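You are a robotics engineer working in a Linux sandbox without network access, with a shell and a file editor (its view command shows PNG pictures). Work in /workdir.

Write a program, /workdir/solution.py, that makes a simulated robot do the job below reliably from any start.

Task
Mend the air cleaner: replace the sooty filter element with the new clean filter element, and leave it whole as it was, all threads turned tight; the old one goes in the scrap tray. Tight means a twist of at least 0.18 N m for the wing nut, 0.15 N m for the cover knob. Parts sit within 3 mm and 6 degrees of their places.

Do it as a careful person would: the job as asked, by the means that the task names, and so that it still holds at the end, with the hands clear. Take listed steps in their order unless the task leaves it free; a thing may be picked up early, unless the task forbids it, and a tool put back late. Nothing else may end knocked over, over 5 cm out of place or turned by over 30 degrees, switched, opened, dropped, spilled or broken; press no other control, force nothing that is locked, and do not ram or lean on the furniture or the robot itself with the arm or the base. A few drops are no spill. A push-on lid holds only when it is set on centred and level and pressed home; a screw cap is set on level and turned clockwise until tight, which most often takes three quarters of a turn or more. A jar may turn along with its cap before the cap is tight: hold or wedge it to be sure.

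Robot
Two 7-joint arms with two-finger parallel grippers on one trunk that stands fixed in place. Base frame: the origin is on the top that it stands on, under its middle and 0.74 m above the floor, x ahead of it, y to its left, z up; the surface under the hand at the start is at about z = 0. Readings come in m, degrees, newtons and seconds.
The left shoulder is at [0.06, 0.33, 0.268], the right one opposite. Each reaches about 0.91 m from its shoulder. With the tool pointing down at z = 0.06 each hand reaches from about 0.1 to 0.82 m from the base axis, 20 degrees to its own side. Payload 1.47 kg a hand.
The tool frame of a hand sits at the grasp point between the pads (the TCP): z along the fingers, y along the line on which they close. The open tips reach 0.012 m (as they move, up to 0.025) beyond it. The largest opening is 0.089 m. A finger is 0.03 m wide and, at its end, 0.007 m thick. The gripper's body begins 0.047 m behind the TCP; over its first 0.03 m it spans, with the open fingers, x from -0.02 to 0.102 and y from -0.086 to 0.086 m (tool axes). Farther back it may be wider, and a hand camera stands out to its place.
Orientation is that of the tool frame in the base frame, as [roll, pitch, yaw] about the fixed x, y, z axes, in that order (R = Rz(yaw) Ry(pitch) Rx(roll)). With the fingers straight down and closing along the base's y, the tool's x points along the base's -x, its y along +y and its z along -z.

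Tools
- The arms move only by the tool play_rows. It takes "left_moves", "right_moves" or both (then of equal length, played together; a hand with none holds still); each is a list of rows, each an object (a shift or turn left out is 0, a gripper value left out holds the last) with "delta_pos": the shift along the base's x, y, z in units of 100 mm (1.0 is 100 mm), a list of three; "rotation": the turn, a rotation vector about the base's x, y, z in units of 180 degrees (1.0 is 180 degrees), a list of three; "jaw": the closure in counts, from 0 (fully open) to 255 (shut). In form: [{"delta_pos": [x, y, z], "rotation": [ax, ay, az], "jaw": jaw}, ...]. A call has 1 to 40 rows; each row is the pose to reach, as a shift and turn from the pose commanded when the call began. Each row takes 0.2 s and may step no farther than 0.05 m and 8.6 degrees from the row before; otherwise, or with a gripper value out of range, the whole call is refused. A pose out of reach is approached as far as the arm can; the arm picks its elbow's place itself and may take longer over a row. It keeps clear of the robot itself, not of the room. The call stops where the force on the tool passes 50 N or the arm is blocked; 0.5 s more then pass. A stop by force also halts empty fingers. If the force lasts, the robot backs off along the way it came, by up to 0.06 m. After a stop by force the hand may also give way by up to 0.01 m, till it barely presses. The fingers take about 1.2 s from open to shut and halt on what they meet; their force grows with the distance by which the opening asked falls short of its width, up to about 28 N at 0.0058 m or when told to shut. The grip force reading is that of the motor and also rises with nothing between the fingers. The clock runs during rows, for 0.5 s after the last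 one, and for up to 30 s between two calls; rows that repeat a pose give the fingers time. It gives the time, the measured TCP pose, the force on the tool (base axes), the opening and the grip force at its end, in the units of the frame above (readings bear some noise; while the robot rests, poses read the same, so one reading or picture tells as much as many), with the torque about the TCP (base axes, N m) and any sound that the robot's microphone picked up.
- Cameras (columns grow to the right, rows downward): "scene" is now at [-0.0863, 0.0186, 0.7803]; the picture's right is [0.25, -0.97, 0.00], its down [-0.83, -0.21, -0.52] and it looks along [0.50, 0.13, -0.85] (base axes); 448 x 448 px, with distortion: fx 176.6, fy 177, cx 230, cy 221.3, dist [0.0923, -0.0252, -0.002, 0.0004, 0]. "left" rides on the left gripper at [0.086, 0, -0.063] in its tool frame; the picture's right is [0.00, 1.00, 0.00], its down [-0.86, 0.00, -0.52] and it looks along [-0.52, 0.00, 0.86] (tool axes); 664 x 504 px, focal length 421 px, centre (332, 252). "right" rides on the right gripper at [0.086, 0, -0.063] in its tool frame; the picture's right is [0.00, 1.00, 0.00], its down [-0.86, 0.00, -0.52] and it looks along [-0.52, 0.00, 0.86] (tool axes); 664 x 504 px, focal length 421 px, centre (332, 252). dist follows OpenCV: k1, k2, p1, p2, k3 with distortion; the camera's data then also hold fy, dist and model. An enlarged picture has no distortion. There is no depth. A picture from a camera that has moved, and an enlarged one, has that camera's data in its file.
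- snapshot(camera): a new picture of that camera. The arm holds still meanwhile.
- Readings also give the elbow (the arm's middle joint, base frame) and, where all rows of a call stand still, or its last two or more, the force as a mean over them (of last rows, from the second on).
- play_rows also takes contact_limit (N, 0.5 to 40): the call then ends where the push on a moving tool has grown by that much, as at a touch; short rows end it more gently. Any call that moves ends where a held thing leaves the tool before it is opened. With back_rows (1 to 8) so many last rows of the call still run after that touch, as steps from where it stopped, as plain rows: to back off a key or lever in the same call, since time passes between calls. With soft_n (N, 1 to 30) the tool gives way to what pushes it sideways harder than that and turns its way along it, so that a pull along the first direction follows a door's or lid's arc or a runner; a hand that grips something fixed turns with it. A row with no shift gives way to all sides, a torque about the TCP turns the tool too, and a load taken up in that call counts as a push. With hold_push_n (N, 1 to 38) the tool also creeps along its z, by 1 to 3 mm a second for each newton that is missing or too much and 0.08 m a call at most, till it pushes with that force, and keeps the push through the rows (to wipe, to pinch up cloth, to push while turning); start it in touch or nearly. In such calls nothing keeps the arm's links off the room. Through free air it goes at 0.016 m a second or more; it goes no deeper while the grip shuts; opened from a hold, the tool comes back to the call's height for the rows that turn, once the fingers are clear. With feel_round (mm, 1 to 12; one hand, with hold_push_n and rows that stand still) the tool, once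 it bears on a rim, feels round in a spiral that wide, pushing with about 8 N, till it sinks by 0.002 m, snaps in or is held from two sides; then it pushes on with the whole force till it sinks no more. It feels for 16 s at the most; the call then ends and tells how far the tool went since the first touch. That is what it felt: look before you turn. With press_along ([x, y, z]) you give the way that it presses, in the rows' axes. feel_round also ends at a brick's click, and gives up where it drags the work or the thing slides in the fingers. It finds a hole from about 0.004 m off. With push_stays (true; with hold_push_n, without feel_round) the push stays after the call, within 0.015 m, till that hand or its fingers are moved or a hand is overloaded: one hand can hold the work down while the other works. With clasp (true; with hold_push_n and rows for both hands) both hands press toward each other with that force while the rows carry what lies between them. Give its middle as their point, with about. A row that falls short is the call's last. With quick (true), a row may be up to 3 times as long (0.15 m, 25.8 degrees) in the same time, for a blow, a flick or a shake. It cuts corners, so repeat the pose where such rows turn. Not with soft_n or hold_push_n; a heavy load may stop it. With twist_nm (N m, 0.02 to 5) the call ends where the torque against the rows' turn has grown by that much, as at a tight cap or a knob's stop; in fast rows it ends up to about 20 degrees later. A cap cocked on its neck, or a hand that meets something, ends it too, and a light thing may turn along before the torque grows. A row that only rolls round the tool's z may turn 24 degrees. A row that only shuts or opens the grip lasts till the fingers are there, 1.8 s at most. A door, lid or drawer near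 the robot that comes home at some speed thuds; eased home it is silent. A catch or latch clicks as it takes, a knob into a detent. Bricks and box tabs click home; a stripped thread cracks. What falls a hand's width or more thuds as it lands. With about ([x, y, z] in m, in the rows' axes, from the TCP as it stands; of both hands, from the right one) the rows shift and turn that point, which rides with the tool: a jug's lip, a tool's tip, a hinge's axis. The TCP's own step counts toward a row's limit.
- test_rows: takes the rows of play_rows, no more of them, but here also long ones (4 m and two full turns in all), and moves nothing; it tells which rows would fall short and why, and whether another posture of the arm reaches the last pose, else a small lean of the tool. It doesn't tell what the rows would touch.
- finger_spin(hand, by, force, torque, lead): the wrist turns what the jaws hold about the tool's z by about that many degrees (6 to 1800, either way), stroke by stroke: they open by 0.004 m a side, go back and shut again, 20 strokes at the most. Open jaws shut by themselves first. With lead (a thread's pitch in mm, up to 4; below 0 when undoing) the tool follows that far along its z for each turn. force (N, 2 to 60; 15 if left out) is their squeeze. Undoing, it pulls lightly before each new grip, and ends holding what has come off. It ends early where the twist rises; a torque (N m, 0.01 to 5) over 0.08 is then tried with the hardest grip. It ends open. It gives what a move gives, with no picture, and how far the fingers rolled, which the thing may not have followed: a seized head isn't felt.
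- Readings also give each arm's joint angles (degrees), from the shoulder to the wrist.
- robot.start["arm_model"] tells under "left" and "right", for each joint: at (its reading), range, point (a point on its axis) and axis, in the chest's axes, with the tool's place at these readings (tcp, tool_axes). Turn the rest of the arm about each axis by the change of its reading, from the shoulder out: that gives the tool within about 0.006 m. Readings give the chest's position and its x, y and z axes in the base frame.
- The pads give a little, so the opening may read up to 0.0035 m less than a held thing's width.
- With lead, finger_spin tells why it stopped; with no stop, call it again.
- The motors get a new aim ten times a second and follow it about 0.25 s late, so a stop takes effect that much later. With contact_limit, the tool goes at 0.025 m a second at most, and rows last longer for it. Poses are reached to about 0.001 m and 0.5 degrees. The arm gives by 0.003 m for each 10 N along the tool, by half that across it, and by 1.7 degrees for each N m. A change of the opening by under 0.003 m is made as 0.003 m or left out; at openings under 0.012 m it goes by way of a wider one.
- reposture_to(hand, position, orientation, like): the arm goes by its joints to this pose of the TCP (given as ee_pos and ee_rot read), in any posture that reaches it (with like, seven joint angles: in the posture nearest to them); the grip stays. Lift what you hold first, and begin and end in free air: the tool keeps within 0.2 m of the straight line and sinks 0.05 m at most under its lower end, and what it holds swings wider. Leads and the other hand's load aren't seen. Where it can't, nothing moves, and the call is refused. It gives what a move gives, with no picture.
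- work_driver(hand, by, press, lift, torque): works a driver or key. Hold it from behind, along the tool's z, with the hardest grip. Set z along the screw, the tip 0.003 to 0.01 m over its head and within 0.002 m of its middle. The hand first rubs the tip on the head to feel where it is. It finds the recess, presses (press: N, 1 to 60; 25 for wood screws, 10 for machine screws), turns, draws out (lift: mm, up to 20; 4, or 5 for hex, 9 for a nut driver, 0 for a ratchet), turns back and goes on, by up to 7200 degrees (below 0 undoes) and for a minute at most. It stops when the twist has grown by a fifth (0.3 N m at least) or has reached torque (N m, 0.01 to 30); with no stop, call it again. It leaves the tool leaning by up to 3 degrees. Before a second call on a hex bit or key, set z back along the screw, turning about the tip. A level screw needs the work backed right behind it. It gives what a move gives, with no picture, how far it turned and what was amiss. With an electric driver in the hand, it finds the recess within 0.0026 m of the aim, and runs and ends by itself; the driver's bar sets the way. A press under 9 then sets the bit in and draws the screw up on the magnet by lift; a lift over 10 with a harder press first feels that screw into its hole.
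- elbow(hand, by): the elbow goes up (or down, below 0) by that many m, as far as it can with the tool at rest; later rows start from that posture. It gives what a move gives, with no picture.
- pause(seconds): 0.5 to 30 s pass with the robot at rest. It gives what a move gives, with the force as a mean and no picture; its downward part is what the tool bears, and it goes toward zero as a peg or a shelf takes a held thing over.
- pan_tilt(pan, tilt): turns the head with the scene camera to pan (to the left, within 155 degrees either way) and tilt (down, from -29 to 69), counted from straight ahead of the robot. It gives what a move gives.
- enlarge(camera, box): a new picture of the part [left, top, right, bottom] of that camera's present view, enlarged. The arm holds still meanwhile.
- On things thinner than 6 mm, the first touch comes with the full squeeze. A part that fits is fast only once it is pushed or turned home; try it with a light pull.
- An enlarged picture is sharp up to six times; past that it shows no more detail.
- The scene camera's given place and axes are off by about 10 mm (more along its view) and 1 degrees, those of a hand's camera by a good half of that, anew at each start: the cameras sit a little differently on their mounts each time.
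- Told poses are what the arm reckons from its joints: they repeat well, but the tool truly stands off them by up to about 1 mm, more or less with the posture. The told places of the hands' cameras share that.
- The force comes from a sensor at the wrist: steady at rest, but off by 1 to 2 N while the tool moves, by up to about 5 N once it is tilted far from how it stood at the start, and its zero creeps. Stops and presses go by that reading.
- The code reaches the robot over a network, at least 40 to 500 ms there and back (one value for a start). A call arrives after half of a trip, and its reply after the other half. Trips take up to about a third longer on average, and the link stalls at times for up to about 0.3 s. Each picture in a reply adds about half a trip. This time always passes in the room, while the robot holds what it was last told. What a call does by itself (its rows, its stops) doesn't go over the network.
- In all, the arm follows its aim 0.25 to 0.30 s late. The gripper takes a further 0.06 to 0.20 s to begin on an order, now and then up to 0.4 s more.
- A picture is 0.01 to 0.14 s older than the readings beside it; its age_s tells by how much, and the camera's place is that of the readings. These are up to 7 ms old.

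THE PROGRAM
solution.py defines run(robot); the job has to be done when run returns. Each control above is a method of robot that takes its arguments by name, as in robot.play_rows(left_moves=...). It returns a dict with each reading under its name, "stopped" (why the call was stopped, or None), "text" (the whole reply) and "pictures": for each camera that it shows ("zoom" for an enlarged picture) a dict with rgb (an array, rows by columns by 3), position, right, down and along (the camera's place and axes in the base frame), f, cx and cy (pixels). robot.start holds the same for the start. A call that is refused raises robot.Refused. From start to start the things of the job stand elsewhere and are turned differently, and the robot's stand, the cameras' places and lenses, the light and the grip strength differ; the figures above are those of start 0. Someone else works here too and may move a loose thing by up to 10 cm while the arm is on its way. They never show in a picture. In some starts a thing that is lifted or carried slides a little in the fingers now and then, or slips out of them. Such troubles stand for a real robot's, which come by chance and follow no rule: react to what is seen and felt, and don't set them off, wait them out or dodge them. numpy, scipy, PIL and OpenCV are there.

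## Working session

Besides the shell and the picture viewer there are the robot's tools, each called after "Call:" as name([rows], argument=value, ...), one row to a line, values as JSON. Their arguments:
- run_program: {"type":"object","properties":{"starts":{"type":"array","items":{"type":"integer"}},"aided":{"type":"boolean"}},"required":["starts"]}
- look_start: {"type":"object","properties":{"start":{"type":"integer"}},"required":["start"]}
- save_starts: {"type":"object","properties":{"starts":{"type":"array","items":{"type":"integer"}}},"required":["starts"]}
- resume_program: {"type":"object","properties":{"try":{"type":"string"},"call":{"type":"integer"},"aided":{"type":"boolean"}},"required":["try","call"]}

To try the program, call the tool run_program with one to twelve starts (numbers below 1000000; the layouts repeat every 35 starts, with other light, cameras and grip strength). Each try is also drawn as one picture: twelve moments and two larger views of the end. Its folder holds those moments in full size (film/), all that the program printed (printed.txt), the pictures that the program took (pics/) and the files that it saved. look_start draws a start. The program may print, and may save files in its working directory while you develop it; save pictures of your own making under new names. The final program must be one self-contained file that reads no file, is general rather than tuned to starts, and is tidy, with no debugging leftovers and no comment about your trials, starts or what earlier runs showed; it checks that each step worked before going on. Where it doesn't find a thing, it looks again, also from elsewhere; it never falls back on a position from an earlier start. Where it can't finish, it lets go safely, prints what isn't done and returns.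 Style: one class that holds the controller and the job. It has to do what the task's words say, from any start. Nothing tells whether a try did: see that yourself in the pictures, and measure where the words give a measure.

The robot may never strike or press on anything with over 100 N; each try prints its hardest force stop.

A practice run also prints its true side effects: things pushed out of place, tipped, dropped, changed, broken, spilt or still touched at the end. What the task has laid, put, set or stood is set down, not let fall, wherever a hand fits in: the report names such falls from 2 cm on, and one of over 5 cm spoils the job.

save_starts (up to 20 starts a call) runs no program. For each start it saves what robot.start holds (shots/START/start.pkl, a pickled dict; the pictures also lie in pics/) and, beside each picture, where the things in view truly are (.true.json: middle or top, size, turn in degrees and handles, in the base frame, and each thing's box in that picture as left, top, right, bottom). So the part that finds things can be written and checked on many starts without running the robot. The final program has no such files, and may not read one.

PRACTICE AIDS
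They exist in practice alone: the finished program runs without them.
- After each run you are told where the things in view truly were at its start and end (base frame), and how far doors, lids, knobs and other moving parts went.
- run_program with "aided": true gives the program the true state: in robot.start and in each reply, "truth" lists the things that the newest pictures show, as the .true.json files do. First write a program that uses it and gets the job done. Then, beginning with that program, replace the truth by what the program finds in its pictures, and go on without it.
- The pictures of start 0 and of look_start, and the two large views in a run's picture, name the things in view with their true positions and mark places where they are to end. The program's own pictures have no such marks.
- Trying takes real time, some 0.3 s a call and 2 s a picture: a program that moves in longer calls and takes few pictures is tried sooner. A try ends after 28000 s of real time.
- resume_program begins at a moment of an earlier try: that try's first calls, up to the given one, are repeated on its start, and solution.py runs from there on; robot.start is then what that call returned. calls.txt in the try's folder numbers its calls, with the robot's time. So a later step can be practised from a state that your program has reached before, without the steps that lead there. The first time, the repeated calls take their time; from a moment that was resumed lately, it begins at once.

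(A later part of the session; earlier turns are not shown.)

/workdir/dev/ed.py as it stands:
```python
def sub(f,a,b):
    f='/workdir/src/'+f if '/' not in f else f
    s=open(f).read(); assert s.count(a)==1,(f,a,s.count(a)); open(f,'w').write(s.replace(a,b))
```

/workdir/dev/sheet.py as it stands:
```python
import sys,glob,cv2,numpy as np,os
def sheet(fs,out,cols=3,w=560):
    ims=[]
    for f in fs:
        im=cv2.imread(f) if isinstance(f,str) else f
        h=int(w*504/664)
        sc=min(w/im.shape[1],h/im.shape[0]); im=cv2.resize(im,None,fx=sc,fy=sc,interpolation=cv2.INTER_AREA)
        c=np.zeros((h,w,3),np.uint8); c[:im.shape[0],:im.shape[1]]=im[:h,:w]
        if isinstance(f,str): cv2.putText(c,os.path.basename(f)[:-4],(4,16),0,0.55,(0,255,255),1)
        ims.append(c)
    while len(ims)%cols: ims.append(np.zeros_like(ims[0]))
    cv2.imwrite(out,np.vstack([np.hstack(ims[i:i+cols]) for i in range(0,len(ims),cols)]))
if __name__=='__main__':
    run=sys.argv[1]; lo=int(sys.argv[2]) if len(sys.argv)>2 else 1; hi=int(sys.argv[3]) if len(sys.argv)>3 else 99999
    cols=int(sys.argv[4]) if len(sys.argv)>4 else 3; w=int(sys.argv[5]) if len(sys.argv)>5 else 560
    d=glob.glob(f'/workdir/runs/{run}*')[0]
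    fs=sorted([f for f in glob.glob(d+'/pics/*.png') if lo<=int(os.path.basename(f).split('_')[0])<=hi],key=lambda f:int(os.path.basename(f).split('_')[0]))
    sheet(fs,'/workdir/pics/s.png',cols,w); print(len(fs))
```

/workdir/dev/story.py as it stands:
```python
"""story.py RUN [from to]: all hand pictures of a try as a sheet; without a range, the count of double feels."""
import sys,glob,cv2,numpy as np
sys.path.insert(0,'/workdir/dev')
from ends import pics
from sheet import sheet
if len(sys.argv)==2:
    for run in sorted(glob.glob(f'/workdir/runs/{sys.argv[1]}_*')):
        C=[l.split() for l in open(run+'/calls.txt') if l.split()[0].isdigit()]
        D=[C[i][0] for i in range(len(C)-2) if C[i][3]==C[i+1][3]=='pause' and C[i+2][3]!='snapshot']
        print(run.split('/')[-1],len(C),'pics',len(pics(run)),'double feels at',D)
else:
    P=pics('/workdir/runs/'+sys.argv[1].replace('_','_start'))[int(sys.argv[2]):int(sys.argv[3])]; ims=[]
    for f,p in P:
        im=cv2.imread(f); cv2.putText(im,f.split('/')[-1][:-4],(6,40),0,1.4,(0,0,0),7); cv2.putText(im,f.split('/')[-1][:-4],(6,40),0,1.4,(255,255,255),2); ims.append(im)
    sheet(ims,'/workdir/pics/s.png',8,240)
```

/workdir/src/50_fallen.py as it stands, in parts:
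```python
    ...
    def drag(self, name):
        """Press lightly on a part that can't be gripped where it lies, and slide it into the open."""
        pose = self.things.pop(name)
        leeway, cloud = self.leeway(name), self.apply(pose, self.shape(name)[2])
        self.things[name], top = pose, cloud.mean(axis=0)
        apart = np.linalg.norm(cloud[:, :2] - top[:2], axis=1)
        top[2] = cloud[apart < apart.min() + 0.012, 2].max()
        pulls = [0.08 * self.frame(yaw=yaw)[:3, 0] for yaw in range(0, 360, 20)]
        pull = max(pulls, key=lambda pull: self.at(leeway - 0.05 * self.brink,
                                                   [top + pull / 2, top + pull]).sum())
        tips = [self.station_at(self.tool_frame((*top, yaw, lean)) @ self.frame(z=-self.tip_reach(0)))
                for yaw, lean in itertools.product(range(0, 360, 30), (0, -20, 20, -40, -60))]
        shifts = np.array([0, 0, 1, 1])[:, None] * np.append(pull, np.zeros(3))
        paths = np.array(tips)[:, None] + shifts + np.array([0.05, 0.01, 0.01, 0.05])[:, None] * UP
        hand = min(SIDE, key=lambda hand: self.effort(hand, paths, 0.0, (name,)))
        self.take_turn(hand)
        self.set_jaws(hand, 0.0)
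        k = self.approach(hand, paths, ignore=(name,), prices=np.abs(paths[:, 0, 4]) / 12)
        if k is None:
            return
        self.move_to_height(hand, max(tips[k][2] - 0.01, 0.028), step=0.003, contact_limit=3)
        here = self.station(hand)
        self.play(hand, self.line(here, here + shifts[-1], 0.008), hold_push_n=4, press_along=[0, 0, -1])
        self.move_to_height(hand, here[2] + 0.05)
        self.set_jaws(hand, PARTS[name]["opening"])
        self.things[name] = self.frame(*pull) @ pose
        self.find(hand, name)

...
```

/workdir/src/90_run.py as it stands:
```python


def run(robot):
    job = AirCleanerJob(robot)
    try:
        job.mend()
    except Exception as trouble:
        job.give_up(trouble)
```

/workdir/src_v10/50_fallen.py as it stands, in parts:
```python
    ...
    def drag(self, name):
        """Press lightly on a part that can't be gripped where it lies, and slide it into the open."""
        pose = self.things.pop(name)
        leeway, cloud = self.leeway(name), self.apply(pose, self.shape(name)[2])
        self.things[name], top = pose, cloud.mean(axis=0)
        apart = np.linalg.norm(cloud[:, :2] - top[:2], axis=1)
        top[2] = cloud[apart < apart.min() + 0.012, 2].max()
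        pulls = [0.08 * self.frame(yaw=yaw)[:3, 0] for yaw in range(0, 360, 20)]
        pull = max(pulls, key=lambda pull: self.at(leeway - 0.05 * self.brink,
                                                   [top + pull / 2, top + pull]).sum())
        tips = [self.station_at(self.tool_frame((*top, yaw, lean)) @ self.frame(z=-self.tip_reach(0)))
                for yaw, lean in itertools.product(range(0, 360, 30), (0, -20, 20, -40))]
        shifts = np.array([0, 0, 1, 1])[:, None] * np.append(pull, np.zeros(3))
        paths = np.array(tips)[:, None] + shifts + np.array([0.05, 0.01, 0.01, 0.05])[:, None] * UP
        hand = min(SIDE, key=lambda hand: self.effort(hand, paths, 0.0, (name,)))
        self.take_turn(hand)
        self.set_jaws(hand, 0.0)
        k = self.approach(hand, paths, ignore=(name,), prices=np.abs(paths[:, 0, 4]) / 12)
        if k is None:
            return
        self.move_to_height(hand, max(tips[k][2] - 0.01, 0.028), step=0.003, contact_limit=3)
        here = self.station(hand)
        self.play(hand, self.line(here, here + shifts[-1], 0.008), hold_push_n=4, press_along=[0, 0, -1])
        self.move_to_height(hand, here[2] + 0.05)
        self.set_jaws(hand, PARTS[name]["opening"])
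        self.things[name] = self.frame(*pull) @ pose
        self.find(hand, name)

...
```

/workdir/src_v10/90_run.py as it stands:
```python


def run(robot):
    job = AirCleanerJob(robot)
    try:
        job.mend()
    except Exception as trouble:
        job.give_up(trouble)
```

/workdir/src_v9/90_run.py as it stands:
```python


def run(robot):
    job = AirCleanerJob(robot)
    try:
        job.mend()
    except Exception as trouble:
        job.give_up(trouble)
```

```bash
cd /workdir; grep -v "measure" runs/045_start1021/out.txt | cut -c1-210 | head -70; tail -3 runs/045_start1021/out.txt | cut -c1-200
```

```text
[454 1007 1846] DRAG old element
[455 1011 1853]    play l 1  [-0.0497  0.5795  0.107  89.5   ] w 0.0 19.5 F [ 0.   0.5 -0.1] Tz 0.0 q [-55 -54 -62 161 -52  64  16] 
[456 1019 1870]    play l 7  [-0.0496  0.5793  0.3694 89.5   ] w 0.0 19.4 F [-0.4  0.8  0. ] Tz 0.01 q [-52 -54 -33 125 -27 102  11] 
[457 1020 1873]    play l 2  [-0.0497  0.5793  0.3691 89.5   ] w 0.0 19.5 F [-0.4  0.8 -0.1] Tz 0.0 q [-52 -54 -33 125 -27 102  11] 
[458 1023 1879]    repo l 0  [  0.3463   0.3925   0.3608 -44.3   ] w 0.0 19.6 F [-0.1  0.5  0.1] Tz 0.01 q [ 47 -56 -50 123  -9  93 -38] 
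[459 1026 1885]    repo l 0  [  0.099   -0.0044   0.3689 179.5   ] w 0.0 19.3 F [ 0.4  0.6 -0.6] Tz 0.12 q [148 -59 -67 121   7  85 -86] 
[460 1026 1894]    test every row is in reach
[461 1033 1899]    play l 7  [  0.0993  -0.004    0.1062 179.6   ] w 0.0 19.7 F [ 0.1  0.8 -0.4] Tz 0.15 q [ 156  -64 -102  137  -11   63 -106] 
[461 1033 1899] approach left 60 -> 34 46.1s
[462 1037 1907]    play l 20 {'contact_limit': 3} [  0.0991  -0.0047   0.0719 179.6   ] w 0.0 19.3 F [-0.6  0.7 -0.3] Tz 0.14 q [ 159  -66 -107  136  -14   60 -108] stopped in row 14 (left hand): the force on t
[463 1040 1913]    play l 10 {'hold_push_n': 4, 'press_along': [0, 0, -1]} [  0.1748  -0.0326   0.0636 179.7   ] w 0.0 19.4 F [-0.1  0.6 -0.4] Tz 0.11 q [ 164  -69 -110  120  -15   70 -111] 
[464 1041 1915]    play l 2  [  0.1742  -0.0317   0.1132 179.7   ] w 0.0 19.5 F [ 0.   1.  -0.4] Tz 0.17 q [ 161  -66 -104  121  -12   74 -108] 
[465 1043 1918]    play l 1  [  0.1744  -0.0317   0.1132 179.7   ] w 0.0581 0.1 F [ 0.   1.  -0.3] Tz 0.16 q [ 161  -67 -104  120  -12   74 -108] 
[465 1043 1918] FIND old element
[466 1044 1920]    repo r 0  [  0.3406  -0.6394   0.4603 -25.    ] w 0.0888 0.0 F [-0.2 -0.3  0.1] Tz 0.01 q [-143   22  116   84  -20  105   -6] 
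[467 1044 1921]    test every row is in reach
[468 1046 1923]    play l 4  [  0.1747  -0.0327   0.252  179.7   ] w 0.0581 0.1 F [-0.1  0.8 -0.5] Tz 0.15 q [ 156  -60  -88  116   -2   85 -100] 
[469 1049 1926]    play l 8  [   0.147    -0.0326    0.252  -179.9   ] w 0.0581 0.1 F [-0.1  0.8 -0.2] Tz 0.01 q [138 -34 -51 131 -27  73 -80] 
[469 1049 1926] approach left 48 -> 24 6.0s
[471 1050 1929]    look 0 left [   0.1472   -0.0327    0.2521 -179.8       0.1       0.    ]
[471 1050 1929] search old element 1 [  0.0769  -0.0013   0.     102.    ] 0.36 err [-0.1  0.7  9.  10. ] tilt 99 0.2s
[472 1053 1934]    play l 4  [   0.1475   -0.0329    0.3798 -179.8   ] w 0.0581 0.0 F [-0.3  0.8 -0.4] Tz 0.0 q [140 -32 -45 110 -22  93 -82] 
[473 1057 1940]    play l 16  [  0.1918  -0.0595   0.3799 -60.1   ] w 0.0581 0.2 F [-0.1  0.8  0.1] Tz 0.01 q [114 -15 -36 104  -9  88  19] 
[473 1057 1940] approach left 48 -> 40 10.2s
[475 1058 1944]    look 1 left [  0.1918  -0.0593   0.3798 -60.2      0.2      0.1   ]
[475 1058 1944] search old element 2 [ 0.0769 -0.0058  0.     78.    ] 0.59 err [ -0.1  -3.8   9.  -14. ] tilt 99 0.3s
[476 1061 1949]    play l 4  [  0.092   -0.0316   0.3799 -59.8   ] w 0.0581 0.1 F [-0.3  0.9 -0.2] Tz 0.0 q [119 -24 -25 113 -10  89  36] 
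[477 1063 1952]    play l 6  [  0.0919  -0.032    0.1602 -59.8   ] w 0.0581 0.0 F [-0.2  0.7 -0.2] Tz 0.0 q [116 -18 -30 144 -11  52  34] 
[477 1063 1952] approach left 48 -> 40 7.5s
[479 1065 1956]    look 2 left [  0.0918  -0.0319   0.1601 -59.8      0.       0.    ]
[480 1070 1965]    play l 16  [ 0.0921  0.0199  0.1595 60.    ] w 0.0581 0.0 F [ 0.1  0.9 -0.2] Tz 0.0 q [ 94 -27  -9 154  -6  53 149] 
[480 1070 1965] approach left 48 -> 8 9.0s
[482 1071 1969]    look 3 left [ 0.092   0.0201  0.1599 59.9    -0.2    -0.2   ]
[482 1071 1984] MADE OUT old element [ 0.0767 -0.0015  0.0234] yaw -89 tilt 98 merit 0.88 TRUE [0.077, -0.002, 0.023] yaw -88.0 tilt 99
[482 1071 1984] FOUND old element  [  0.1    -0.001   0.027 -88.583  -2.79   98.24 ]
[482 1071 1985] FIND old element
[483 1090 2002]    play l 6  [ 0.0921  0.02    0.3699 59.8   ] w 0.0581 0.0 F [-0.4  0.8 -0.4] Tz 0.0 q [ 96 -32  -8 122  -4  89 149] 
[484 1091 2004]    play l 2  [ 0.0921  0.0199  0.3696 59.8   ] w 0.0581 0.0 F [-0.3  0.9 -0.3] Tz -0.01 q [ 96 -32  -8 122  -4  89 149] 
[485 1095 2009]    repo l 0  [ 0.4204  0.1783  0.3316 56.9   ] w 0.0581 0.0 F [-0.3  0.8 -0.2] Tz 0.0 q [-24  -6  54 103 -12  97  89] 
[486 1098 2015]    repo l 0  [ 0.3397  0.6396  0.4608 60.1   ] w 0.0581 0.0 F [-0.4  0.8 -0.1] Tz 0.0 q [-142   23  116   84  -21  105   30] 
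[487 1101 2019]    repo r 0  [  0.2996  -0.6463   0.3618 -43.5   ] w 0.0888 0.0 F [-0.3  0.   0.7] Tz 0.0 q [-109   -3   62   96  -10  102   -6] 
[488 1104 2024]    repo r 0  [  0.1807  -0.6197   0.4401 -59.8   ] w 0.0888 0.0 F [-0.2 -0.1  0.5] Tz 0.02 q [-64 -27  -2 108  -1 100  -6] 
[489 1105 2026]    play r 1  [  0.1806  -0.6197   0.4402 -59.8   ] w 0.0888 0.0 F [-0.2 -0.1  0.5] Tz 0.02 q [-64 -27  -2 108  -1 100  -6] 
[490 1112 2037]    play r 30  [   0.0713    0.1102    0.4407 -179.9   ] w 0.0888 0.0 F [ 0.2 -0.5  0.4] Tz 0.01 q [ -13  -33   69   83   32  107 -118] 
[491 1114 2040]    play r 3  [  0.0708   0.1103   0.3196 179.9   ] w 0.0888 0.1 F [ 0.1 -0.5  0.2] Tz 0.02 q [  -5  -43   68  107   39   91 -123] 
[491 1114 2040] approach right 48 -> 24 13.9s
[493 1115 2043]    look 4 right [  0.0707   0.1104   0.3201 179.9      0.2      0.    ]
[494 1118 2048]    play r 2  [  0.0706   0.1099   0.4    179.9   ] w 0.0888 0.2 F [ 0.3 -0.3  0.1] Tz 0.01 q [  -9  -37   66   93   34  102 -120] 
[495 1122 2054]    play r 16  [ 0.1749  0.1709  0.3989 60.2   ] w 0.0888 0.1 F [ 0.  -0.1  0.4] Tz 0.02 q [-49 -50  73  73  54 114 -15] 
[495 1122 2054] approach right 48 -> 9 10.2s
[497 1123 2058]    look 5 right [ 0.1749  0.1708  0.3991 60.3     0.      0.    ]
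[498 1131 2072]    repo r 0  [  0.1152   0.1544   0.3691 -60.    ] w 0.0888 0.1 F [ 0.  -0.2  0.3] Tz 0.02 q [-24 -32  82  89  32  95 120] 
[499 1133 2076]    play r 2  [  0.1147   0.1536   0.3193 -60.    ] w 0.0888 0.1 F [-0.1  0.1  0.4] Tz 0.01 q [-20 -35  81  98  34  88 118] 
[499 1133 2076] approach right 48 -> 41 18.2s
[501 1134 2079]    look 6 right [  0.1147   0.1537   0.3197 -60.       0.       0.2   ]
[502 1147 2107]    play r 2  [  0.1153   0.1542   0.3703 -60.    ] w 0.0888 0.1 F [-0.1 -0.2  0.3] Tz 0.01 q [-24 -32  81  89  32  95 120] 
[503 1149 2109]    play r 4  [  0.1147   0.064    0.3702 -60.    ] w 0.0888 0.1 F [-0.2  0.   0.3] Tz 0.01 q [  0 -39  56 107  32  96 113] 
[504 1153 2115]    repo r 0  [   0.1       0.1802    0.3694 -105.1   ] w 0.0888 0.0 F [-0.2  0.   0.3] Tz 0.02 q [148  28 -84  83  27  94 172] 
[505 1153 2122]    test every row is in reach
[506 1157 2123]    play r 1  [  0.1027   0.1821   0.3577 -98.8   ] w 0.0888 0.2 F [ 0.  -0.2  0.3] Tz 0.01 q [149  27 -83  85  26  92 166] 
[507 1158 2126]    play r 3  [  0.1013   0.1962   0.3713 -94.    ] w 0.0888 0.0 F [-0.5 -0.4  0. ] Tz 0.0 q [141  28 -77  78  27  95 162] 
[508 1160 2128]    play r 4  [   0.1013    0.1798    0.2396 -105.1   ] w 0.0888 0.2 F [ 0.  -0.3  0.4] Tz 0.02 q [154  31 -83 104  32  74 168] 
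[508 1160 2128] approach right 24 -> 17 41.3s
[510 1161 2132]    look 7 right [   0.1009    0.1801    0.2397 -104.9      -0.1       0.1   ]
[511 1164 2136]    play r 8  [ 0.1003  0.18    0.24   75.2   ] w 0.0888 0.0 F [-0.3 -0.1  0.1] Tz 0.02 q [133  12 -51 106  10  68   3] 
[513 1165 2140]    look 8 right [ 0.1006  0.1799  0.2393 75.1     0.1     0.    ]
[514 1165 2143]    test every row is in reach
[515 1169 2146]    play r 4  [ 0.1152  0.0253  0.2393 59.8   ] w 0.0888 0.1 F [ 0.  -0.4  0.2] Tz 0.02 q [129 -30 -41 136 -21  69  40] 
[516 1170 2147]    play r 2  [ 0.1153  0.0249  0.1608 59.9   ] w 0.0888 0.1 F [-0.2 -0.6  0.5] Tz 0.02 q [130 -24 -47 144 -22  54  39] 
[516 1170 2147] approach right 48 -> 8 7.0s
[722 1800 3344]    play l 2  [ 0.1072  0.0106  0.3699 30.    ] w 0.0575 0.0 F [-0.7  0.9 -0.7] Tz 0.01 q [ -6 -61  44 117  40 110  65] 
[723 1802 3350]    repo l 0  [ 0.4064  0.2322  0.3255 47.6   ] w 0.0575 0.0 F [-0.6  1.1 -0.7] Tz 0.08 q [-75 -19  80 101  10 107  48] 
[724 1805 3354]    repo l 0  [ 0.3403  0.6394  0.4599 60.    ] w 0.0575 0.0 F [-0.5  1.  -0.5] Tz 0.01 q [-142   22  116   84  -21  105   30] 
```

```bash
cd /workdir; python3 - <<'E'
import sys; sys.path.insert(0,'/workdir/dev')
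from ed import sub
sub('50_fallen.py','(0, -20, 20, -40, -60))]','(0, -20, 20, -40))]')
E
dev/build.sh src/90_run.py; cp -r src src_v11; diff -r src src_v10; python3 -c "import solution; print(solution.run)"; python3 -m pyflakes solution.py 2>&1 | head; grep -n "open(\|pickle\|truth" solution.py; md5sum solution.py; ps aux --sort=-%cpu | head -5 | cut -c1-150
```

```text
diff -r src/50_fallen.py src_v10/50_fallen.py
18,20c18,20
<     def find(self, hand, name, missed=True):
<         """Look for a thing: where it was, unless it has been missed there, then round about, then
<         all over the table. It is likelier to lie near its last place, and where the table was bare."""
---
>     def find(self, hand, name):
>         """Look for a thing that isn't where it was: first round about, then all over the table.
>         It is likelier to lie near its last place, and where the table was bare."""
23,24d22
<         if not missed and last[2, 3] < ALOFT and self.inspect(hand, name, self.upright(last)):
<             return
34d31
<                 self.take_turn(hand)
47,48c44
<             on_top = 0.01 <= off_stud < np.inf and stage == int(off_stud > 0.12)
<             if on_top and self.inspect(hand, name, self.seat_of(name, 0)):
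---
>             if 0.01 <= off_stud < 0.12 and not stage and self.inspect(hand, name, self.seat_of(name, 0)):
diff -r src/80_job.py src_v10/80_job.py
18c18
<     def choose_taker(self, name, hand, setbacks, detour=DETOUR):
---
>     def choose_taker(self, name, hand, setbacks):
20c20
<         can get at it. Any way but this hand's, upright, has the price of a detour."""
---
>         can get at it."""
25c25
<             extra = detour + (taker not in self.mounts) + 2 * (leans == LEANS) if efforts else 0
---
>             extra = DETOUR + (taker not in self.mounts) + 2 * (leans == LEANS) if efforts else 0
54c54,55
<             self.find(hand, name, missed=False)
---
>             self.take_turn(hand)
>             self.find(hand, name)
66c67
<                     way = self.choose_taker(name, hand, setbacks, DETOUR * (3 if failures else 1))
---
>                     way = self.choose_taker(name, hand, setbacks)
<function run at 0x7fec009f7b00>
python3.13: No module named pyflakes
27892fdda231568028c17f58130d802e  solution.py
USER       PID %CPU %MEM    VSZ   RSS TTY      STAT START   TIME COMMAND
root     16929  0.9  0.0      0     0 ?        I    06:23   4:33 [kdamond.0]
root         1  0.6  0.4  69652 16628 ?        S<Ll Dec26   8:57 /process_api --firecracker-init --addr 0.0.0.0:2024 --max-ws-buffer-size 32768 --bloc
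root        43  0.0  0.0      0     0 ?        SN   Dec26   0:28 [khugepaged]
```

Call:
run_program(starts=[1023,1024,1025,1026,1027,1028,1029,1030,1031,1032])

```text
start 1023: the program ran to its end; ended at 1191 s after 610 calls; force stops 0; side effects: none; picture: runs/046_start1023/film.png
truly, at the start (base frame, m): clean filter element middle [0.241, 0.204, 0.024], turned 78.0 degrees; filter cover middle [0.1, 0.18, 0.123], turned 90.0 degrees; cover knob middle [0.1, 0.18, 0.176], turned 90.0 degrees; scrap tray top [0.193, -0.094, 0.004], turned -127.0 degrees
truly, at the end (base frame, m): filter cover middle [0.1, 0.18, 0.123], turned 89.0 degrees; cover knob middle [0.1, 0.18, 0.176], turned -177.0 degrees; sooty filter element middle [0.192, -0.095, 0.028], turned -127.0 degrees; scrap tray top [0.193, -0.094, 0.004], turned -127.0 degrees
The nut is tightened to 0.27 N m.
The knob is tightened to 0.34 N m.
The air cleaner is mended, and the old element is in the scrap tray.

start 1024: the program ran to its end; ended at 1247 s after 610 calls; force stops 0; side effects: none; picture: runs/046_start1024/film.png
truly, at the start (base frame, m): clean filter element middle [0.145, -0.162, 0.024], turned 173.0 degrees; filter cover middle [0.05, 0.13, 0.123], turned 90.0 degrees; cover knob middle [0.05, 0.13, 0.176], turned 90.0 degrees; scrap tray top [0.177, -0.016, 0.004], turned -40.0 degrees
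truly, at the end (base frame, m): filter cover middle [0.05, 0.13, 0.123], turned 89.0 degrees; cover knob middle [0.05, 0.13, 0.176], turned -175.0 degrees; sooty filter element middle [0.173, -0.012, 0.028], turned 140.0 degrees; scrap tray top [0.177, -0.016, 0.004], turned -40.0 degrees
The nut is tightened to 0.30 N m.
The knob is tightened to 0.26 N m.
The air cleaner is mended, and the old element is in the scrap tray.

start 1025: the program ran to its end; ended at 1075 s after 534 calls; force stops 0; side effects: none; picture: runs/046_start1025/film.png
truly, at the start (base frame, m): clean filter element middle [0.024, 0.162, 0.024], turned 83.0 degrees; filter cover middle [0.15, -0.13, 0.123], turned -90.0 degrees; cover knob middle [0.15, -0.13, 0.176], turned -90.0 degrees; scrap tray top [0.163, 0.128, 0.004], turned -85.0 degrees; air cleaner leaflet middle [0.39, -0.222, 0.133], turned -74.0 degrees
truly, at the end (base frame, m): clean filter element middle [0.15, -0.13, 0.102], turned -90.0 degrees; foam sleeve middle [0.15, -0.131, 0.103], turned 90.0 degrees; filter plate middle [0.151, -0.13, 0.133], turned -90.0 degrees; filter cover middle [0.13, -0.591, 0.045], turned 135.0 degrees; wing nut middle [0.359, -0.46, 0.01], turned -55.0 degrees; cover knob middle [0.3, 0.191, 0.009], turned 106.0 degrees; sooty filter element middle [0.163, 0.127, 0.028], turned -86.0 degrees; scrap tray top [0.163, 0.129, 0.004], turned -85.0 degrees
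Not finished: the nut could not be taken. Not put in place: nut, cover, knob.

start 1026: the program ran to its end; ended at 1018 s after 535 calls; force stops 0; side effects: none; picture: runs/046_start1026/film.png
truly, at the start (base frame, m): clean filter element middle [0.049, 0.2, 0.024], turned 31.0 degrees; filter cover middle [0.15, 0.07, 0.123], turned -90.0 degrees; cover knob middle [0.15, 0.07, 0.176], turned -90.0 degrees; scrap tray top [0.213, 0.354, 0.004], turned -87.0 degrees; air cleaner leaflet middle [0.395, -0.037, 0.133], turned -99.0 degrees; scrap tray middle [0.213, 0.354, 0.013], turned -87.0 degrees
truly, at the end (base frame, m): filter cover middle [0.15, 0.07, 0.123], turned -89.0 degrees; cover knob middle [0.15, 0.07, 0.176], turned -84.0 degrees; sooty filter element middle [0.214, 0.356, 0.028], turned -112.0 degrees; scrap tray top [0.213, 0.354, 0.004], turned -87.0 degrees
The nut is tightened to 0.31 N m.
The knob is tightened to 0.25 N m.
The air cleaner is mended, and the old element is in the scrap tray.

start 1027: the program ran to its end; ended at 1143 s after 569 calls; force stops 0; side effects: none; picture: runs/046_start1027/film.png
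truly, at the start (base frame, m): clean filter element middle [0.197, -0.324, 0.024], turned 79.0 degrees; filter cover middle [0.1, -0.12, 0.123], turned 90.0 degrees; cover knob middle [0.1, -0.12, 0.176], turned 90.0 degrees
truly, at the end (base frame, m): clean filter element middle [0.1, -0.12, 0.102], turned 90.0 degrees; filter cover middle [0.1, -0.121, 0.123], turned 90.0 degrees; cover knob middle [0.1, -0.12, 0.176], turned -172.0 degrees; sooty filter element middle [0.059, -0.521, 0.028], turned -119.0 degrees; scrap tray top [0.06, -0.52, 0.004], turned 111.0 degrees
The nut is tightened to 0.32 N m.
The knob is tightened to 0.25 N m.
The air cleaner is mended, and the old element is in the scrap tray.

start 1028: the program ran to its end; ended at 1469 s after 729 calls; force stops 0; side effects: none; picture: runs/046_start1028/film.png
truly, at the start (base frame, m): clean filter element middle [0.177, 0.027, 0.024], turned -131.0 degrees; filter cover middle [0.05, 0.13, 0.123], turned 90.0 degrees; cover knob middle [0.05, 0.13, 0.176], turned 90.0 degrees; scrap tray top [0.004, -0.153, 0.004], turned 98.0 degrees
truly, at the end (base frame, m): filter cover middle [0.05, 0.129, 0.123], turned 90.0 degrees; cover knob middle [0.05, 0.13, 0.176], turned -113.0 degrees; sooty filter element middle [0.004, -0.154, 0.028], turned 148.0 degrees; scrap tray top [0.004, -0.153, 0.004], turned 98.0 degrees
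The nut is tightened to 0.29 N m.
The knob is tightened to 0.28 N m.
The air cleaner is mended, and the old element is in the scrap tray.

start 1029: the program ran to its end; ended at 1603 s after 696 calls; force stops 0; side effects: none; picture: runs/046_start1029/film.png
truly, at the start (base frame, m): clean filter element middle [0.229, 0.226, 0.024], turned 134.0 degrees; filter cover middle [0.085, 0.085, 0.123], turned -135.0 degrees; cover knob middle [0.085, 0.085, 0.176], turned -135.0 degrees; scrap tray top [0.42, 0.299, 0.004], turned -159.0 degrees; scrap tray middle [0.42, 0.299, 0.013], turned -159.0 degrees; air cleaner leaflet middle [0.238, -0.101, 0.133], turned -125.0 degrees
truly, at the end (base frame, m): filter cover middle [0.085, 0.085, 0.123], turned -135.0 degrees; cover knob middle [0.085, 0.085, 0.176], turned 82.0 degrees; sooty filter element middle [0.418, 0.297, 0.028], turned -134.0 degrees; scrap tray top [0.42, 0.299, 0.004], turned -159.0 degrees
The nut is tightened to 0.28 N m.
The knob is tightened to 0.27 N m.
The knob is tightened to 0.32 N m.
The air cleaner is mended, and the old element is in the scrap tray.

start 1030: the program ran to its end; ended at 1242 s after 603 calls; force stops 1, the hardest at 50 N; side effects: none; picture: runs/046_start1030/film.png
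truly, at the start (base frame, m): clean filter element middle [0.182, -0.471, 0.024], turned 60.0 degrees; filter cover middle [0.05, -0.17, 0.123], turned 90.0 degrees; cover knob middle [0.05, -0.17, 0.176], turned 90.0 degrees; scrap tray top [0.025, -0.571, 0.004], turned 102.0 degrees
truly, at the end (base frame, m): clean filter element middle [0.178, -0.23, 0.023], turned 129.0 degrees; foam sleeve middle [0.191, 0.22, 0.021], turned -180.0 degrees; filter plate middle [-0.099, 0.191, 0.007], turned 174.0 degrees; filter cover middle [0.16, 0.06, 0.045], turned 135.0 degrees; wing nut middle [0.07, 0.16, 0.01], turned -134.0 degrees; cover knob middle [-0.009, 0.11, 0.009], turned 136.0 degrees; sooty filter element middle [0.024, -0.569, 0.028], turned -78.0 degrees; scrap tray top [0.025, -0.571, 0.004], turned 102.0 degrees
Not finished: the new element could not be taken. Not put in place: new element, sleeve, plate, nut, cover, knob.

start 1031: the program ran to its end; ended at 1065 s after 544 calls; force stops 0; side effects: none; picture: runs/046_start1031/film.png
truly, at the start (base frame, m): clean filter element middle [0.024, 0.211, 0.024], turned 133.0 degrees; filter cover middle [0.15, -0.03, 0.123], turned -90.0 degrees; cover knob middle [0.15, -0.03, 0.176], turned -90.0 degrees; scrap tray top [0.225, 0.373, 0.004], turned -109.0 degrees; air cleaner leaflet middle [0.4, -0.082, 0.133], turned -74.0 degrees
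truly, at the end (base frame, m): filter cover middle [0.15, -0.03, 0.123], turned -90.0 degrees; cover knob middle [0.15, -0.03, 0.176], turned -83.0 degrees; sooty filter element middle [0.247, 0.39, 0.028], turned 71.0 degrees; scrap tray top [0.225, 0.373, 0.004], turned -109.0 degrees
The nut is tightened to 0.28 N m.
The knob is tightened to 0.25 N m.
The air cleaner is mended, and the old element is in the scrap tray.

start 1032: the program ran to its end; ended at 1405 s after 672 calls; force stops 0; side effects: cleaner cover on the floor; picture: runs/046_start1032/film.png
truly, at the start (base frame, m): clean filter element middle [0.198, 0.054, 0.024], turned -112.0 degrees; filter cover middle [0.1, 0.18, 0.123], turned 90.0 degrees; cover knob middle [0.1, 0.18, 0.176], turned 90.0 degrees; scrap tray top [0.176, -0.118, 0.004], turned -99.0 degrees; scrap tray middle [0.176, -0.118, 0.013], turned -99.0 degrees
truly, at the end (base frame, m): foam sleeve middle [0.1, 0.18, 0.103], turned 91.0 degrees; filter plate middle [0.101, 0.18, 0.132], turned 91.0 degrees; filter cover middle [0.158, 1.498, -0.704], turned 97.0 degrees; wing nut middle [0.1, 0.18, 0.149], turned 164.0 degrees; cover knob middle [0.031, -0.121, 0.009], turned 135.0 degrees; sooty filter element middle [0.175, -0.116, 0.028], turned 81.0 degrees; scrap tray top [0.176, -0.118, 0.004], turned -99.0 degrees
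The nut is tightened to 0.32 N m.
Not finished: the cover is not to be found. Not put in place: cover, knob.
```

```bash
cd /workdir; python3 dev/story.py 046; python3 dev/story.py 046_1025 42 80; cp pics/s.png pics/s1025.png; tail -75 runs/046_start1025/calls.txt | awk '{printf "%s:%s:%s ", $1,$2,$4}'; echo; ls runs/046_start1025/pics | tail -20 | tr '\n' ' '; cat runs/046_start1025/printed.txt
```

```text
046_start1023 610 pics 60 double feels at ['248']
046_start1024 610 pics 60 double feels at ['349']
046_start1025 534 pics 66 double feels at ['381', '412', '425']
046_start1026 535 pics 54 double feels at []
046_start1027 569 pics 58 double feels at []
046_start1028 729 pics 80 double feels at ['162', '196', '402']
046_start1029 696 pics 62 double feels at []
046_start1030 603 pics 70 double feels at ['380', '483']
046_start1031 544 pics 54 double feels at []
046_start1032 672 pics 77 double feels at ['596']
460:883.0:play_rows 461:884.1:pause 462:884.2:snapshot 463:887.8:play_rows 464:891.5:test_rows 465:893.8:play_rows 466:895.1:play_rows 467:899.6:play_rows 468:902.2:play_rows 469:903.4:play_rows 470:905.0:play_rows 471:907.1:play_rows 472:909.0:play_rows 473:910.0:pause 474:910.1:snapshot 475:913.8:play_rows 476:916.0:play_rows 477:917.1:pause 478:917.2:snapshot 479:921.4:play_rows 480:922.5:pause 481:922.6:snapshot 482:939.5:play_rows 483:941.7:play_rows 484:942.8:pause 485:942.9:snapshot 486:945.1:play_rows 487:947.1:play_rows 488:948.2:pause 489:948.3:snapshot 490:952.6:play_rows 491:953.7:pause 492:953.8:snapshot 493:970.8:play_rows 494:974.6:test_rows 495:977.6:play_rows 496:978.4:play_rows 497:983.1:play_rows 498:985.8:play_rows 499:986.8:play_rows 500:988.5:play_rows 501:990.6:play_rows 502:992.2:play_rows 503:993.3:pause 504:993.4:snapshot 505:995.0:play_rows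 506:996.5:play_rows 507:997.6:pause 508:997.6:snapshot 509:999.1:play_rows 510:1002.9:play_rows 511:1004.0:pause 512:1004.1:snapshot 513:1020.5:play_rows 514:1024.3:test_rows 515:1026.6:play_rows 516:1027.8:play_rows 517:1031.9:play_rows 518:1034.5:play_rows 519:1035.6:play_rows 520:1037.2:play_rows 521:1039.3:play_rows 522:1040.7:play_rows 523:1041.8:pause 524:1041.9:snapshot 525:1043.9:play_rows 526:1045.4:play_rows 527:1046.5:pause 528:1046.5:snapshot 529:1050.8:play_rows 530:1051.9:pause 531:1052.0:snapshot 532:1069.8:play_rows 533:1072.3:reposture_to 534:1074.7:reposture_to 
533_right.json 533_right.png 537_right.json 537_right.png 541_right.json 541_right.png 544_right.json 544_right.png 557_right.json 557_right.png 561_right.json 561_right.png 565_right.json 565_right.png 578_right.json 578_right.png 582_right.json 582_right.png 585_right.json 585_right.png Not finished: the nut could not be taken. Not put in place: nut, cover, knob.
```

View /workdir/pics/s1025.png

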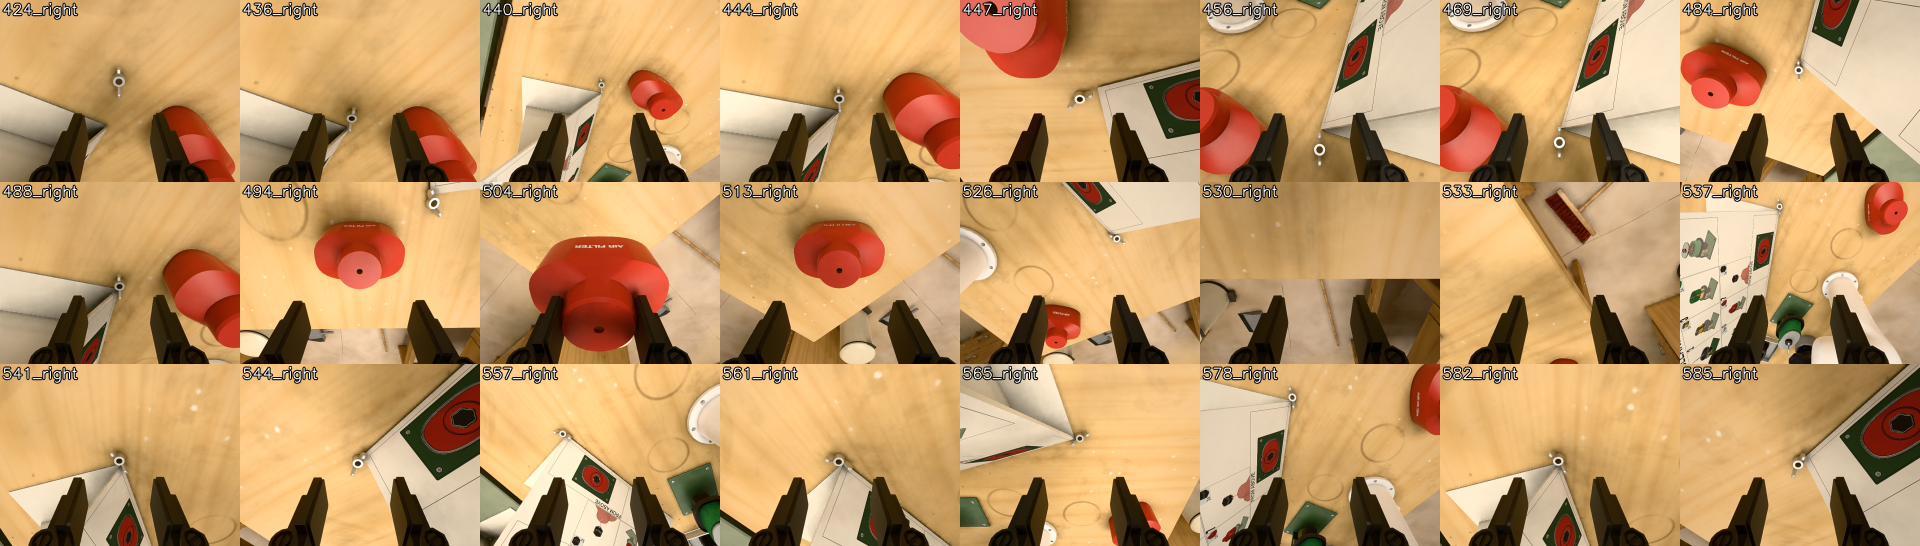

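```bash
cd /workdir; md5sum solution.py; python3 dev/story.py 046_1030 38 70; cp pics/s.png pics/s1030.png; python3 dev/story.py 046_1032 53 77; cp pics/s.png pics/s1032.png
```

```text
27892fdda231568028c17f58130d802e  solution.py
```

Call:
run_program(starts=[1033,1034,1035,1036,1037,1038,1039,1040,1041,1042])

```text
start 1033: the program ran to its end; ended at 1178 s after 592 calls; force stops 0; side effects: none; picture: runs/047_start1033/film.png
truly, at the start (base frame, m): clean filter element middle [0.197, -0.313, 0.024], turned -22.0 degrees; filter cover middle [0.05, -0.17, 0.123], turned 90.0 degrees; cover knob middle [0.05, -0.17, 0.176], turned 90.0 degrees; scrap tray top [0.032, -0.567, 0.004], turned 71.0 degrees
truly, at the end (base frame, m): clean filter element middle [0.05, -0.17, 0.102], turned 91.0 degrees; filter cover middle [0.05, -0.169, 0.123], turned -90.0 degrees; cover knob middle [0.05, -0.17, 0.176], turned -173.0 degrees; sooty filter element middle [0.032, -0.565, 0.028], turned -109.0 degrees; scrap tray top [0.032, -0.567, 0.004], turned 71.0 degrees
The nut is tightened to 0.31 N m.
The knob is tightened to 0.25 N m.
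The air cleaner is mended, and the old element is in the scrap tray.

start 1034: the program ran to its end; ended at 1516 s after 728 calls; force stops 0; side effects: cleaner nut on the floor; picture: runs/047_start1034/film.png
truly, at the start (base frame, m): clean filter element middle [0.527, -0.399, 0.024], turned 47.0 degrees; filter cover middle [0.4, -0.12, 0.123], turned 90.0 degrees; cover knob middle [0.4, -0.12, 0.176], turned 90.0 degrees; scrap tray top [0.363, -0.376, 0.004], turned 56.0 degrees; air cleaner leaflet middle [0.195, 0.005, 0.133], turned 83.0 degrees; scrap tray middle [0.363, -0.376, 0.013], turned 56.0 degrees
truly, at the end (base frame, m): foam sleeve middle [0.4, -0.121, 0.103], turned 91.0 degrees; filter plate middle [0.401, -0.12, 0.133], turned -89.0 degrees; filter cover middle [0.53, 0.05, 0.045], turned 90.0 degrees; wing nut middle [0.581, -0.783, -0.733], turned 43.0 degrees; cover knob middle [0.399, 0.041, 0.009], turned -118.0 degrees; sooty filter element middle [0.362, -0.377, 0.028], turned 81.0 degrees; scrap tray top [0.363, -0.376, 0.004], turned 56.0 degrees
Not finished: the nut is not to be found. Not put in place: nut, cover, knob.

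start 1035: the program ran to its end; ended at 1502 s after 699 calls; force stops 0; side effects: none; picture: runs/047_start1035/film.png
truly, at the start (base frame, m): clean filter element middle [0.251, 0.109, 0.024], turned -64.0 degrees; filter cover middle [0.1, 0.18, 0.123], turned 90.0 degrees; cover knob middle [0.1, 0.18, 0.176], turned 90.0 degrees; scrap tray top [0.172, -0.072, 0.004], turned 167.0 degrees; scrap tray middle [0.172, -0.072, 0.013], turned 167.0 degrees
truly, at the end (base frame, m): filter cover middle [0.1, 0.181, 0.123], turned 90.0 degrees; cover knob middle [0.1, 0.18, 0.176], turned -67.0 degrees; sooty filter element middle [0.171, -0.071, 0.028], turned -168.0 degrees; scrap tray top [0.172, -0.072, 0.004], turned 167.0 degrees
The nut is tightened to 0.27 N m.
The knob is tightened to 0.25 N m.
The air cleaner is mended, and the old element is in the scrap tray.

start 1036: the program ran to its end; ended at 1460 s after 630 calls; force stops 0; side effects: none; picture: runs/047_start1036/film.png
truly, at the start (base frame, m): clean filter element middle [0.197, -0.139, 0.024], turned 105.0 degrees; filter cover middle [0.05, -0.17, 0.123], turned 90.0 degrees; cover knob middle [0.05, -0.17, 0.176], turned 90.0 degrees; scrap tray middle [0.206, -0.404, 0.013], turned 73.0 degrees
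truly, at the end (base frame, m): clean filter element middle [0.051, -0.171, 0.102], turned 90.0 degrees; filter cover middle [0.051, -0.169, 0.123], turned 90.0 degrees; cover knob middle [0.05, -0.17, 0.176], turned -26.0 degrees; sooty filter element middle [0.209, -0.404, 0.028], turned 47.0 degrees; scrap tray top [0.207, -0.403, 0.004], turned 73.0 degrees
The nut is tightened to 0.34 N m.
The knob is tightened to 0.25 N m.
The air cleaner is mended, and the old element is in the scrap tray.

start 1037: the program ran to its end; ended at 957 s after 507 calls; force stops 0; side effects: none; picture: runs/047_start1037/film.png
truly, at the start (base frame, m): clean filter element middle [0.483, 0.021, 0.024], turned 57.0 degrees; filter cover middle [0.4, 0.18, 0.123], turned 90.0 degrees; cover knob middle [0.4, 0.18, 0.176], turned 90.0 degrees; scrap tray top [0.3, -0.217, 0.004], turned 88.0 degrees; air cleaner leaflet middle [0.228, 0.148, 0.133], turned 93.0 degrees; scrap tray middle [0.3, -0.217, 0.013], turned 88.0 degrees
truly, at the end (base frame, m): clean filter element middle [0.4, 0.18, 0.102], turned 90.0 degrees; filter cover middle [0.4, 0.18, 0.123], turned 90.0 degrees; cover knob middle [0.4, 0.18, 0.176], turned 139.0 degrees; sooty filter element middle [0.301, -0.22, 0.028], turned 114.0 degrees; scrap tray top [0.3, -0.217, 0.004], turned 89.0 degrees
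The nut is tightened to 0.27 N m.
The knob is tightened to 0.26 N m.
The air cleaner is mended, and the old element is in the scrap tray.

start 1038: the program ran to its end; ended at 1207 s after 585 calls; force stops 0; side effects: none; picture: runs/047_start1038/film.png
truly, at the start (base frame, m): clean filter element middle [0.2, -0.305, 0.024], turned -126.0 degrees; filter cover middle [0.1, -0.17, 0.123], turned 90.0 degrees; cover knob middle [0.1, -0.17, 0.176], turned 90.0 degrees; scrap tray top [0.203, -0.574, 0.004], turned 96.0 degrees
truly, at the end (base frame, m): clean filter element middle [0.1, -0.17, 0.102], turned 90.0 degrees; filter cover middle [0.099, -0.169, 0.123], turned 90.0 degrees; cover knob middle [0.1, -0.17, 0.176], turned -77.0 degrees; sooty filter element middle [0.201, -0.567, 0.028], turned -84.0 degrees
The nut is tightened to 0.32 N m.
The knob is tightened to 0.29 N m.
The air cleaner is mended, and the old element is in the scrap tray.

start 1039: the program ran to its end; ended at 1240 s after 542 calls; force stops 0; side effects: none; picture: runs/047_start1039/film.png
truly, at the start (base frame, m): clean filter element middle [0.061, 0.178, 0.024], turned 130.0 degrees; filter cover middle [0.15, -0.03, 0.123], turned -90.0 degrees; cover knob middle [0.15, -0.03, 0.176], turned -90.0 degrees; scrap tray top [0.228, 0.249, 0.004], turned -113.0 degrees; air cleaner leaflet middle [0.44, 0.07, 0.133], turned -87.0 degrees
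truly, at the end (base frame, m): filter cover middle [0.15, -0.029, 0.123], turned -90.0 degrees; cover knob middle [0.15, -0.03, 0.176], turned -68.0 degrees; sooty filter element middle [0.228, 0.248, 0.028], turned -112.0 degrees
The nut is tightened to 0.32 N m.
The knob is tightened to 0.27 N m.
The air cleaner is mended, and the old element is in the scrap tray.

start 1040: the program ran to its end; ended at 1341 s after 629 calls; force stops 0; side effects: none; picture: runs/047_start1040/film.png
truly, at the start (base frame, m): clean filter element middle [0.2, -0.281, 0.024], turned 75.0 degrees; filter cover middle [0.05, -0.17, 0.123], turned 90.0 degrees; cover knob middle [0.05, -0.17, 0.176], turned 90.0 degrees; scrap tray top [0.072, -0.523, 0.004], turned 92.0 degrees
truly, at the end (base frame, m): clean filter element middle [0.049, -0.169, 0.102], turned 90.0 degrees; filter plate middle [0.05, -0.169, 0.132], turned 89.0 degrees; filter cover middle [0.05, -0.169, 0.123], turned 90.0 degrees; cover knob middle [0.05, -0.17, 0.176], turned -113.0 degrees; sooty filter element middle [0.057, -0.539, 0.028], turned -88.0 degrees; scrap tray top [0.072, -0.523, 0.004], turned 92.0 degrees
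The nut is tightened to 0.32 N m.
The knob is tightened to 0.26 N m.
The air cleaner is mended, and the old element is in the scrap tray.

start 1041: the program ran to its end; ended at 1449 s after 730 calls; force stops 0; side effects: none; picture: runs/047_start1041/film.png
truly, at the start (base frame, m): clean filter element middle [0.378, 0.006, 0.024], turned 2.0 degrees; filter cover middle [0.35, 0.13, 0.123], turned 90.0 degrees; cover knob middle [0.35, 0.13, 0.176], turned 90.0 degrees; scrap tray top [0.44, -0.17, 0.004], turned -73.0 degrees; air cleaner leaflet middle [0.181, 0.006, 0.133], turned 90.0 degrees; scrap tray middle [0.44, -0.17, 0.013], turned -73.0 degrees
truly, at the end (base frame, m): filter cover middle [0.35, 0.129, 0.123], turned 90.0 degrees; cover knob middle [0.35, 0.13, 0.176], turned -111.0 degrees; sooty filter element middle [0.444, -0.18, 0.028], turned 78.0 degrees; scrap tray top [0.443, -0.181, 0.004], turned -76.0 degrees
The nut is tightened to 0.28 N m.
The knob is tightened to 0.25 N m.
The air cleaner is mended, and the old element is in the scrap tray.

start 1042: the program ran to its end; ended at 1130 s after 516 calls; force stops 0; side effects: none; picture: runs/047_start1042/film.png
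truly, at the start (base frame, m): clean filter element middle [0.568, -0.024, 0.024], turned -118.0 degrees; filter cover middle [0.4, 0.08, 0.123], turned 90.0 degrees; cover knob middle [0.4, 0.08, 0.176], turned 90.0 degrees; scrap tray top [0.252, -0.307, 0.004], turned 108.0 degrees; air cleaner leaflet middle [0.217, 0.087, 0.133], turned 92.0 degrees
truly, at the end (base frame, m): clean filter element middle [0.4, 0.081, 0.102], turned -90.0 degrees; filter cover middle [0.4, 0.08, 0.123], turned 90.0 degrees; cover knob middle [0.4, 0.08, 0.176], turned -69.0 degrees; sooty filter element middle [0.251, -0.303, 0.028], turned 58.0 degrees; scrap tray top [0.252, -0.307, 0.004], turned 108.0 degrees
The nut is tightened to 0.30 N m.
The knob is tightened to 0.27 N m.
The air cleaner is mended, and the old element is in the scrap tray.
```

```bash
cd /workdir; python3 dev/story.py 047; md5sum solution.py
```

```text
047_start1033 592 pics 58 double feels at []
047_start1034 728 pics 100 double feels at ['236', '259', '400', '460', '518']
047_start1035 699 pics 72 double feels at ['349', '571', '597']
047_start1036 629 pics 65 double feels at []
047_start1037 507 pics 51 double feels at []
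047_start1038 585 pics 58 double feels at []
047_start1039 542 pics 56 double feels at ['310']
047_start1040 629 pics 61 double feels at []
047_start1041 730 pics 79 double feels at ['317', '342', '364', '653']
047_start1042 516 pics 52 double feels at []
27892fdda231568028c17f58130d802e  solution.py
```

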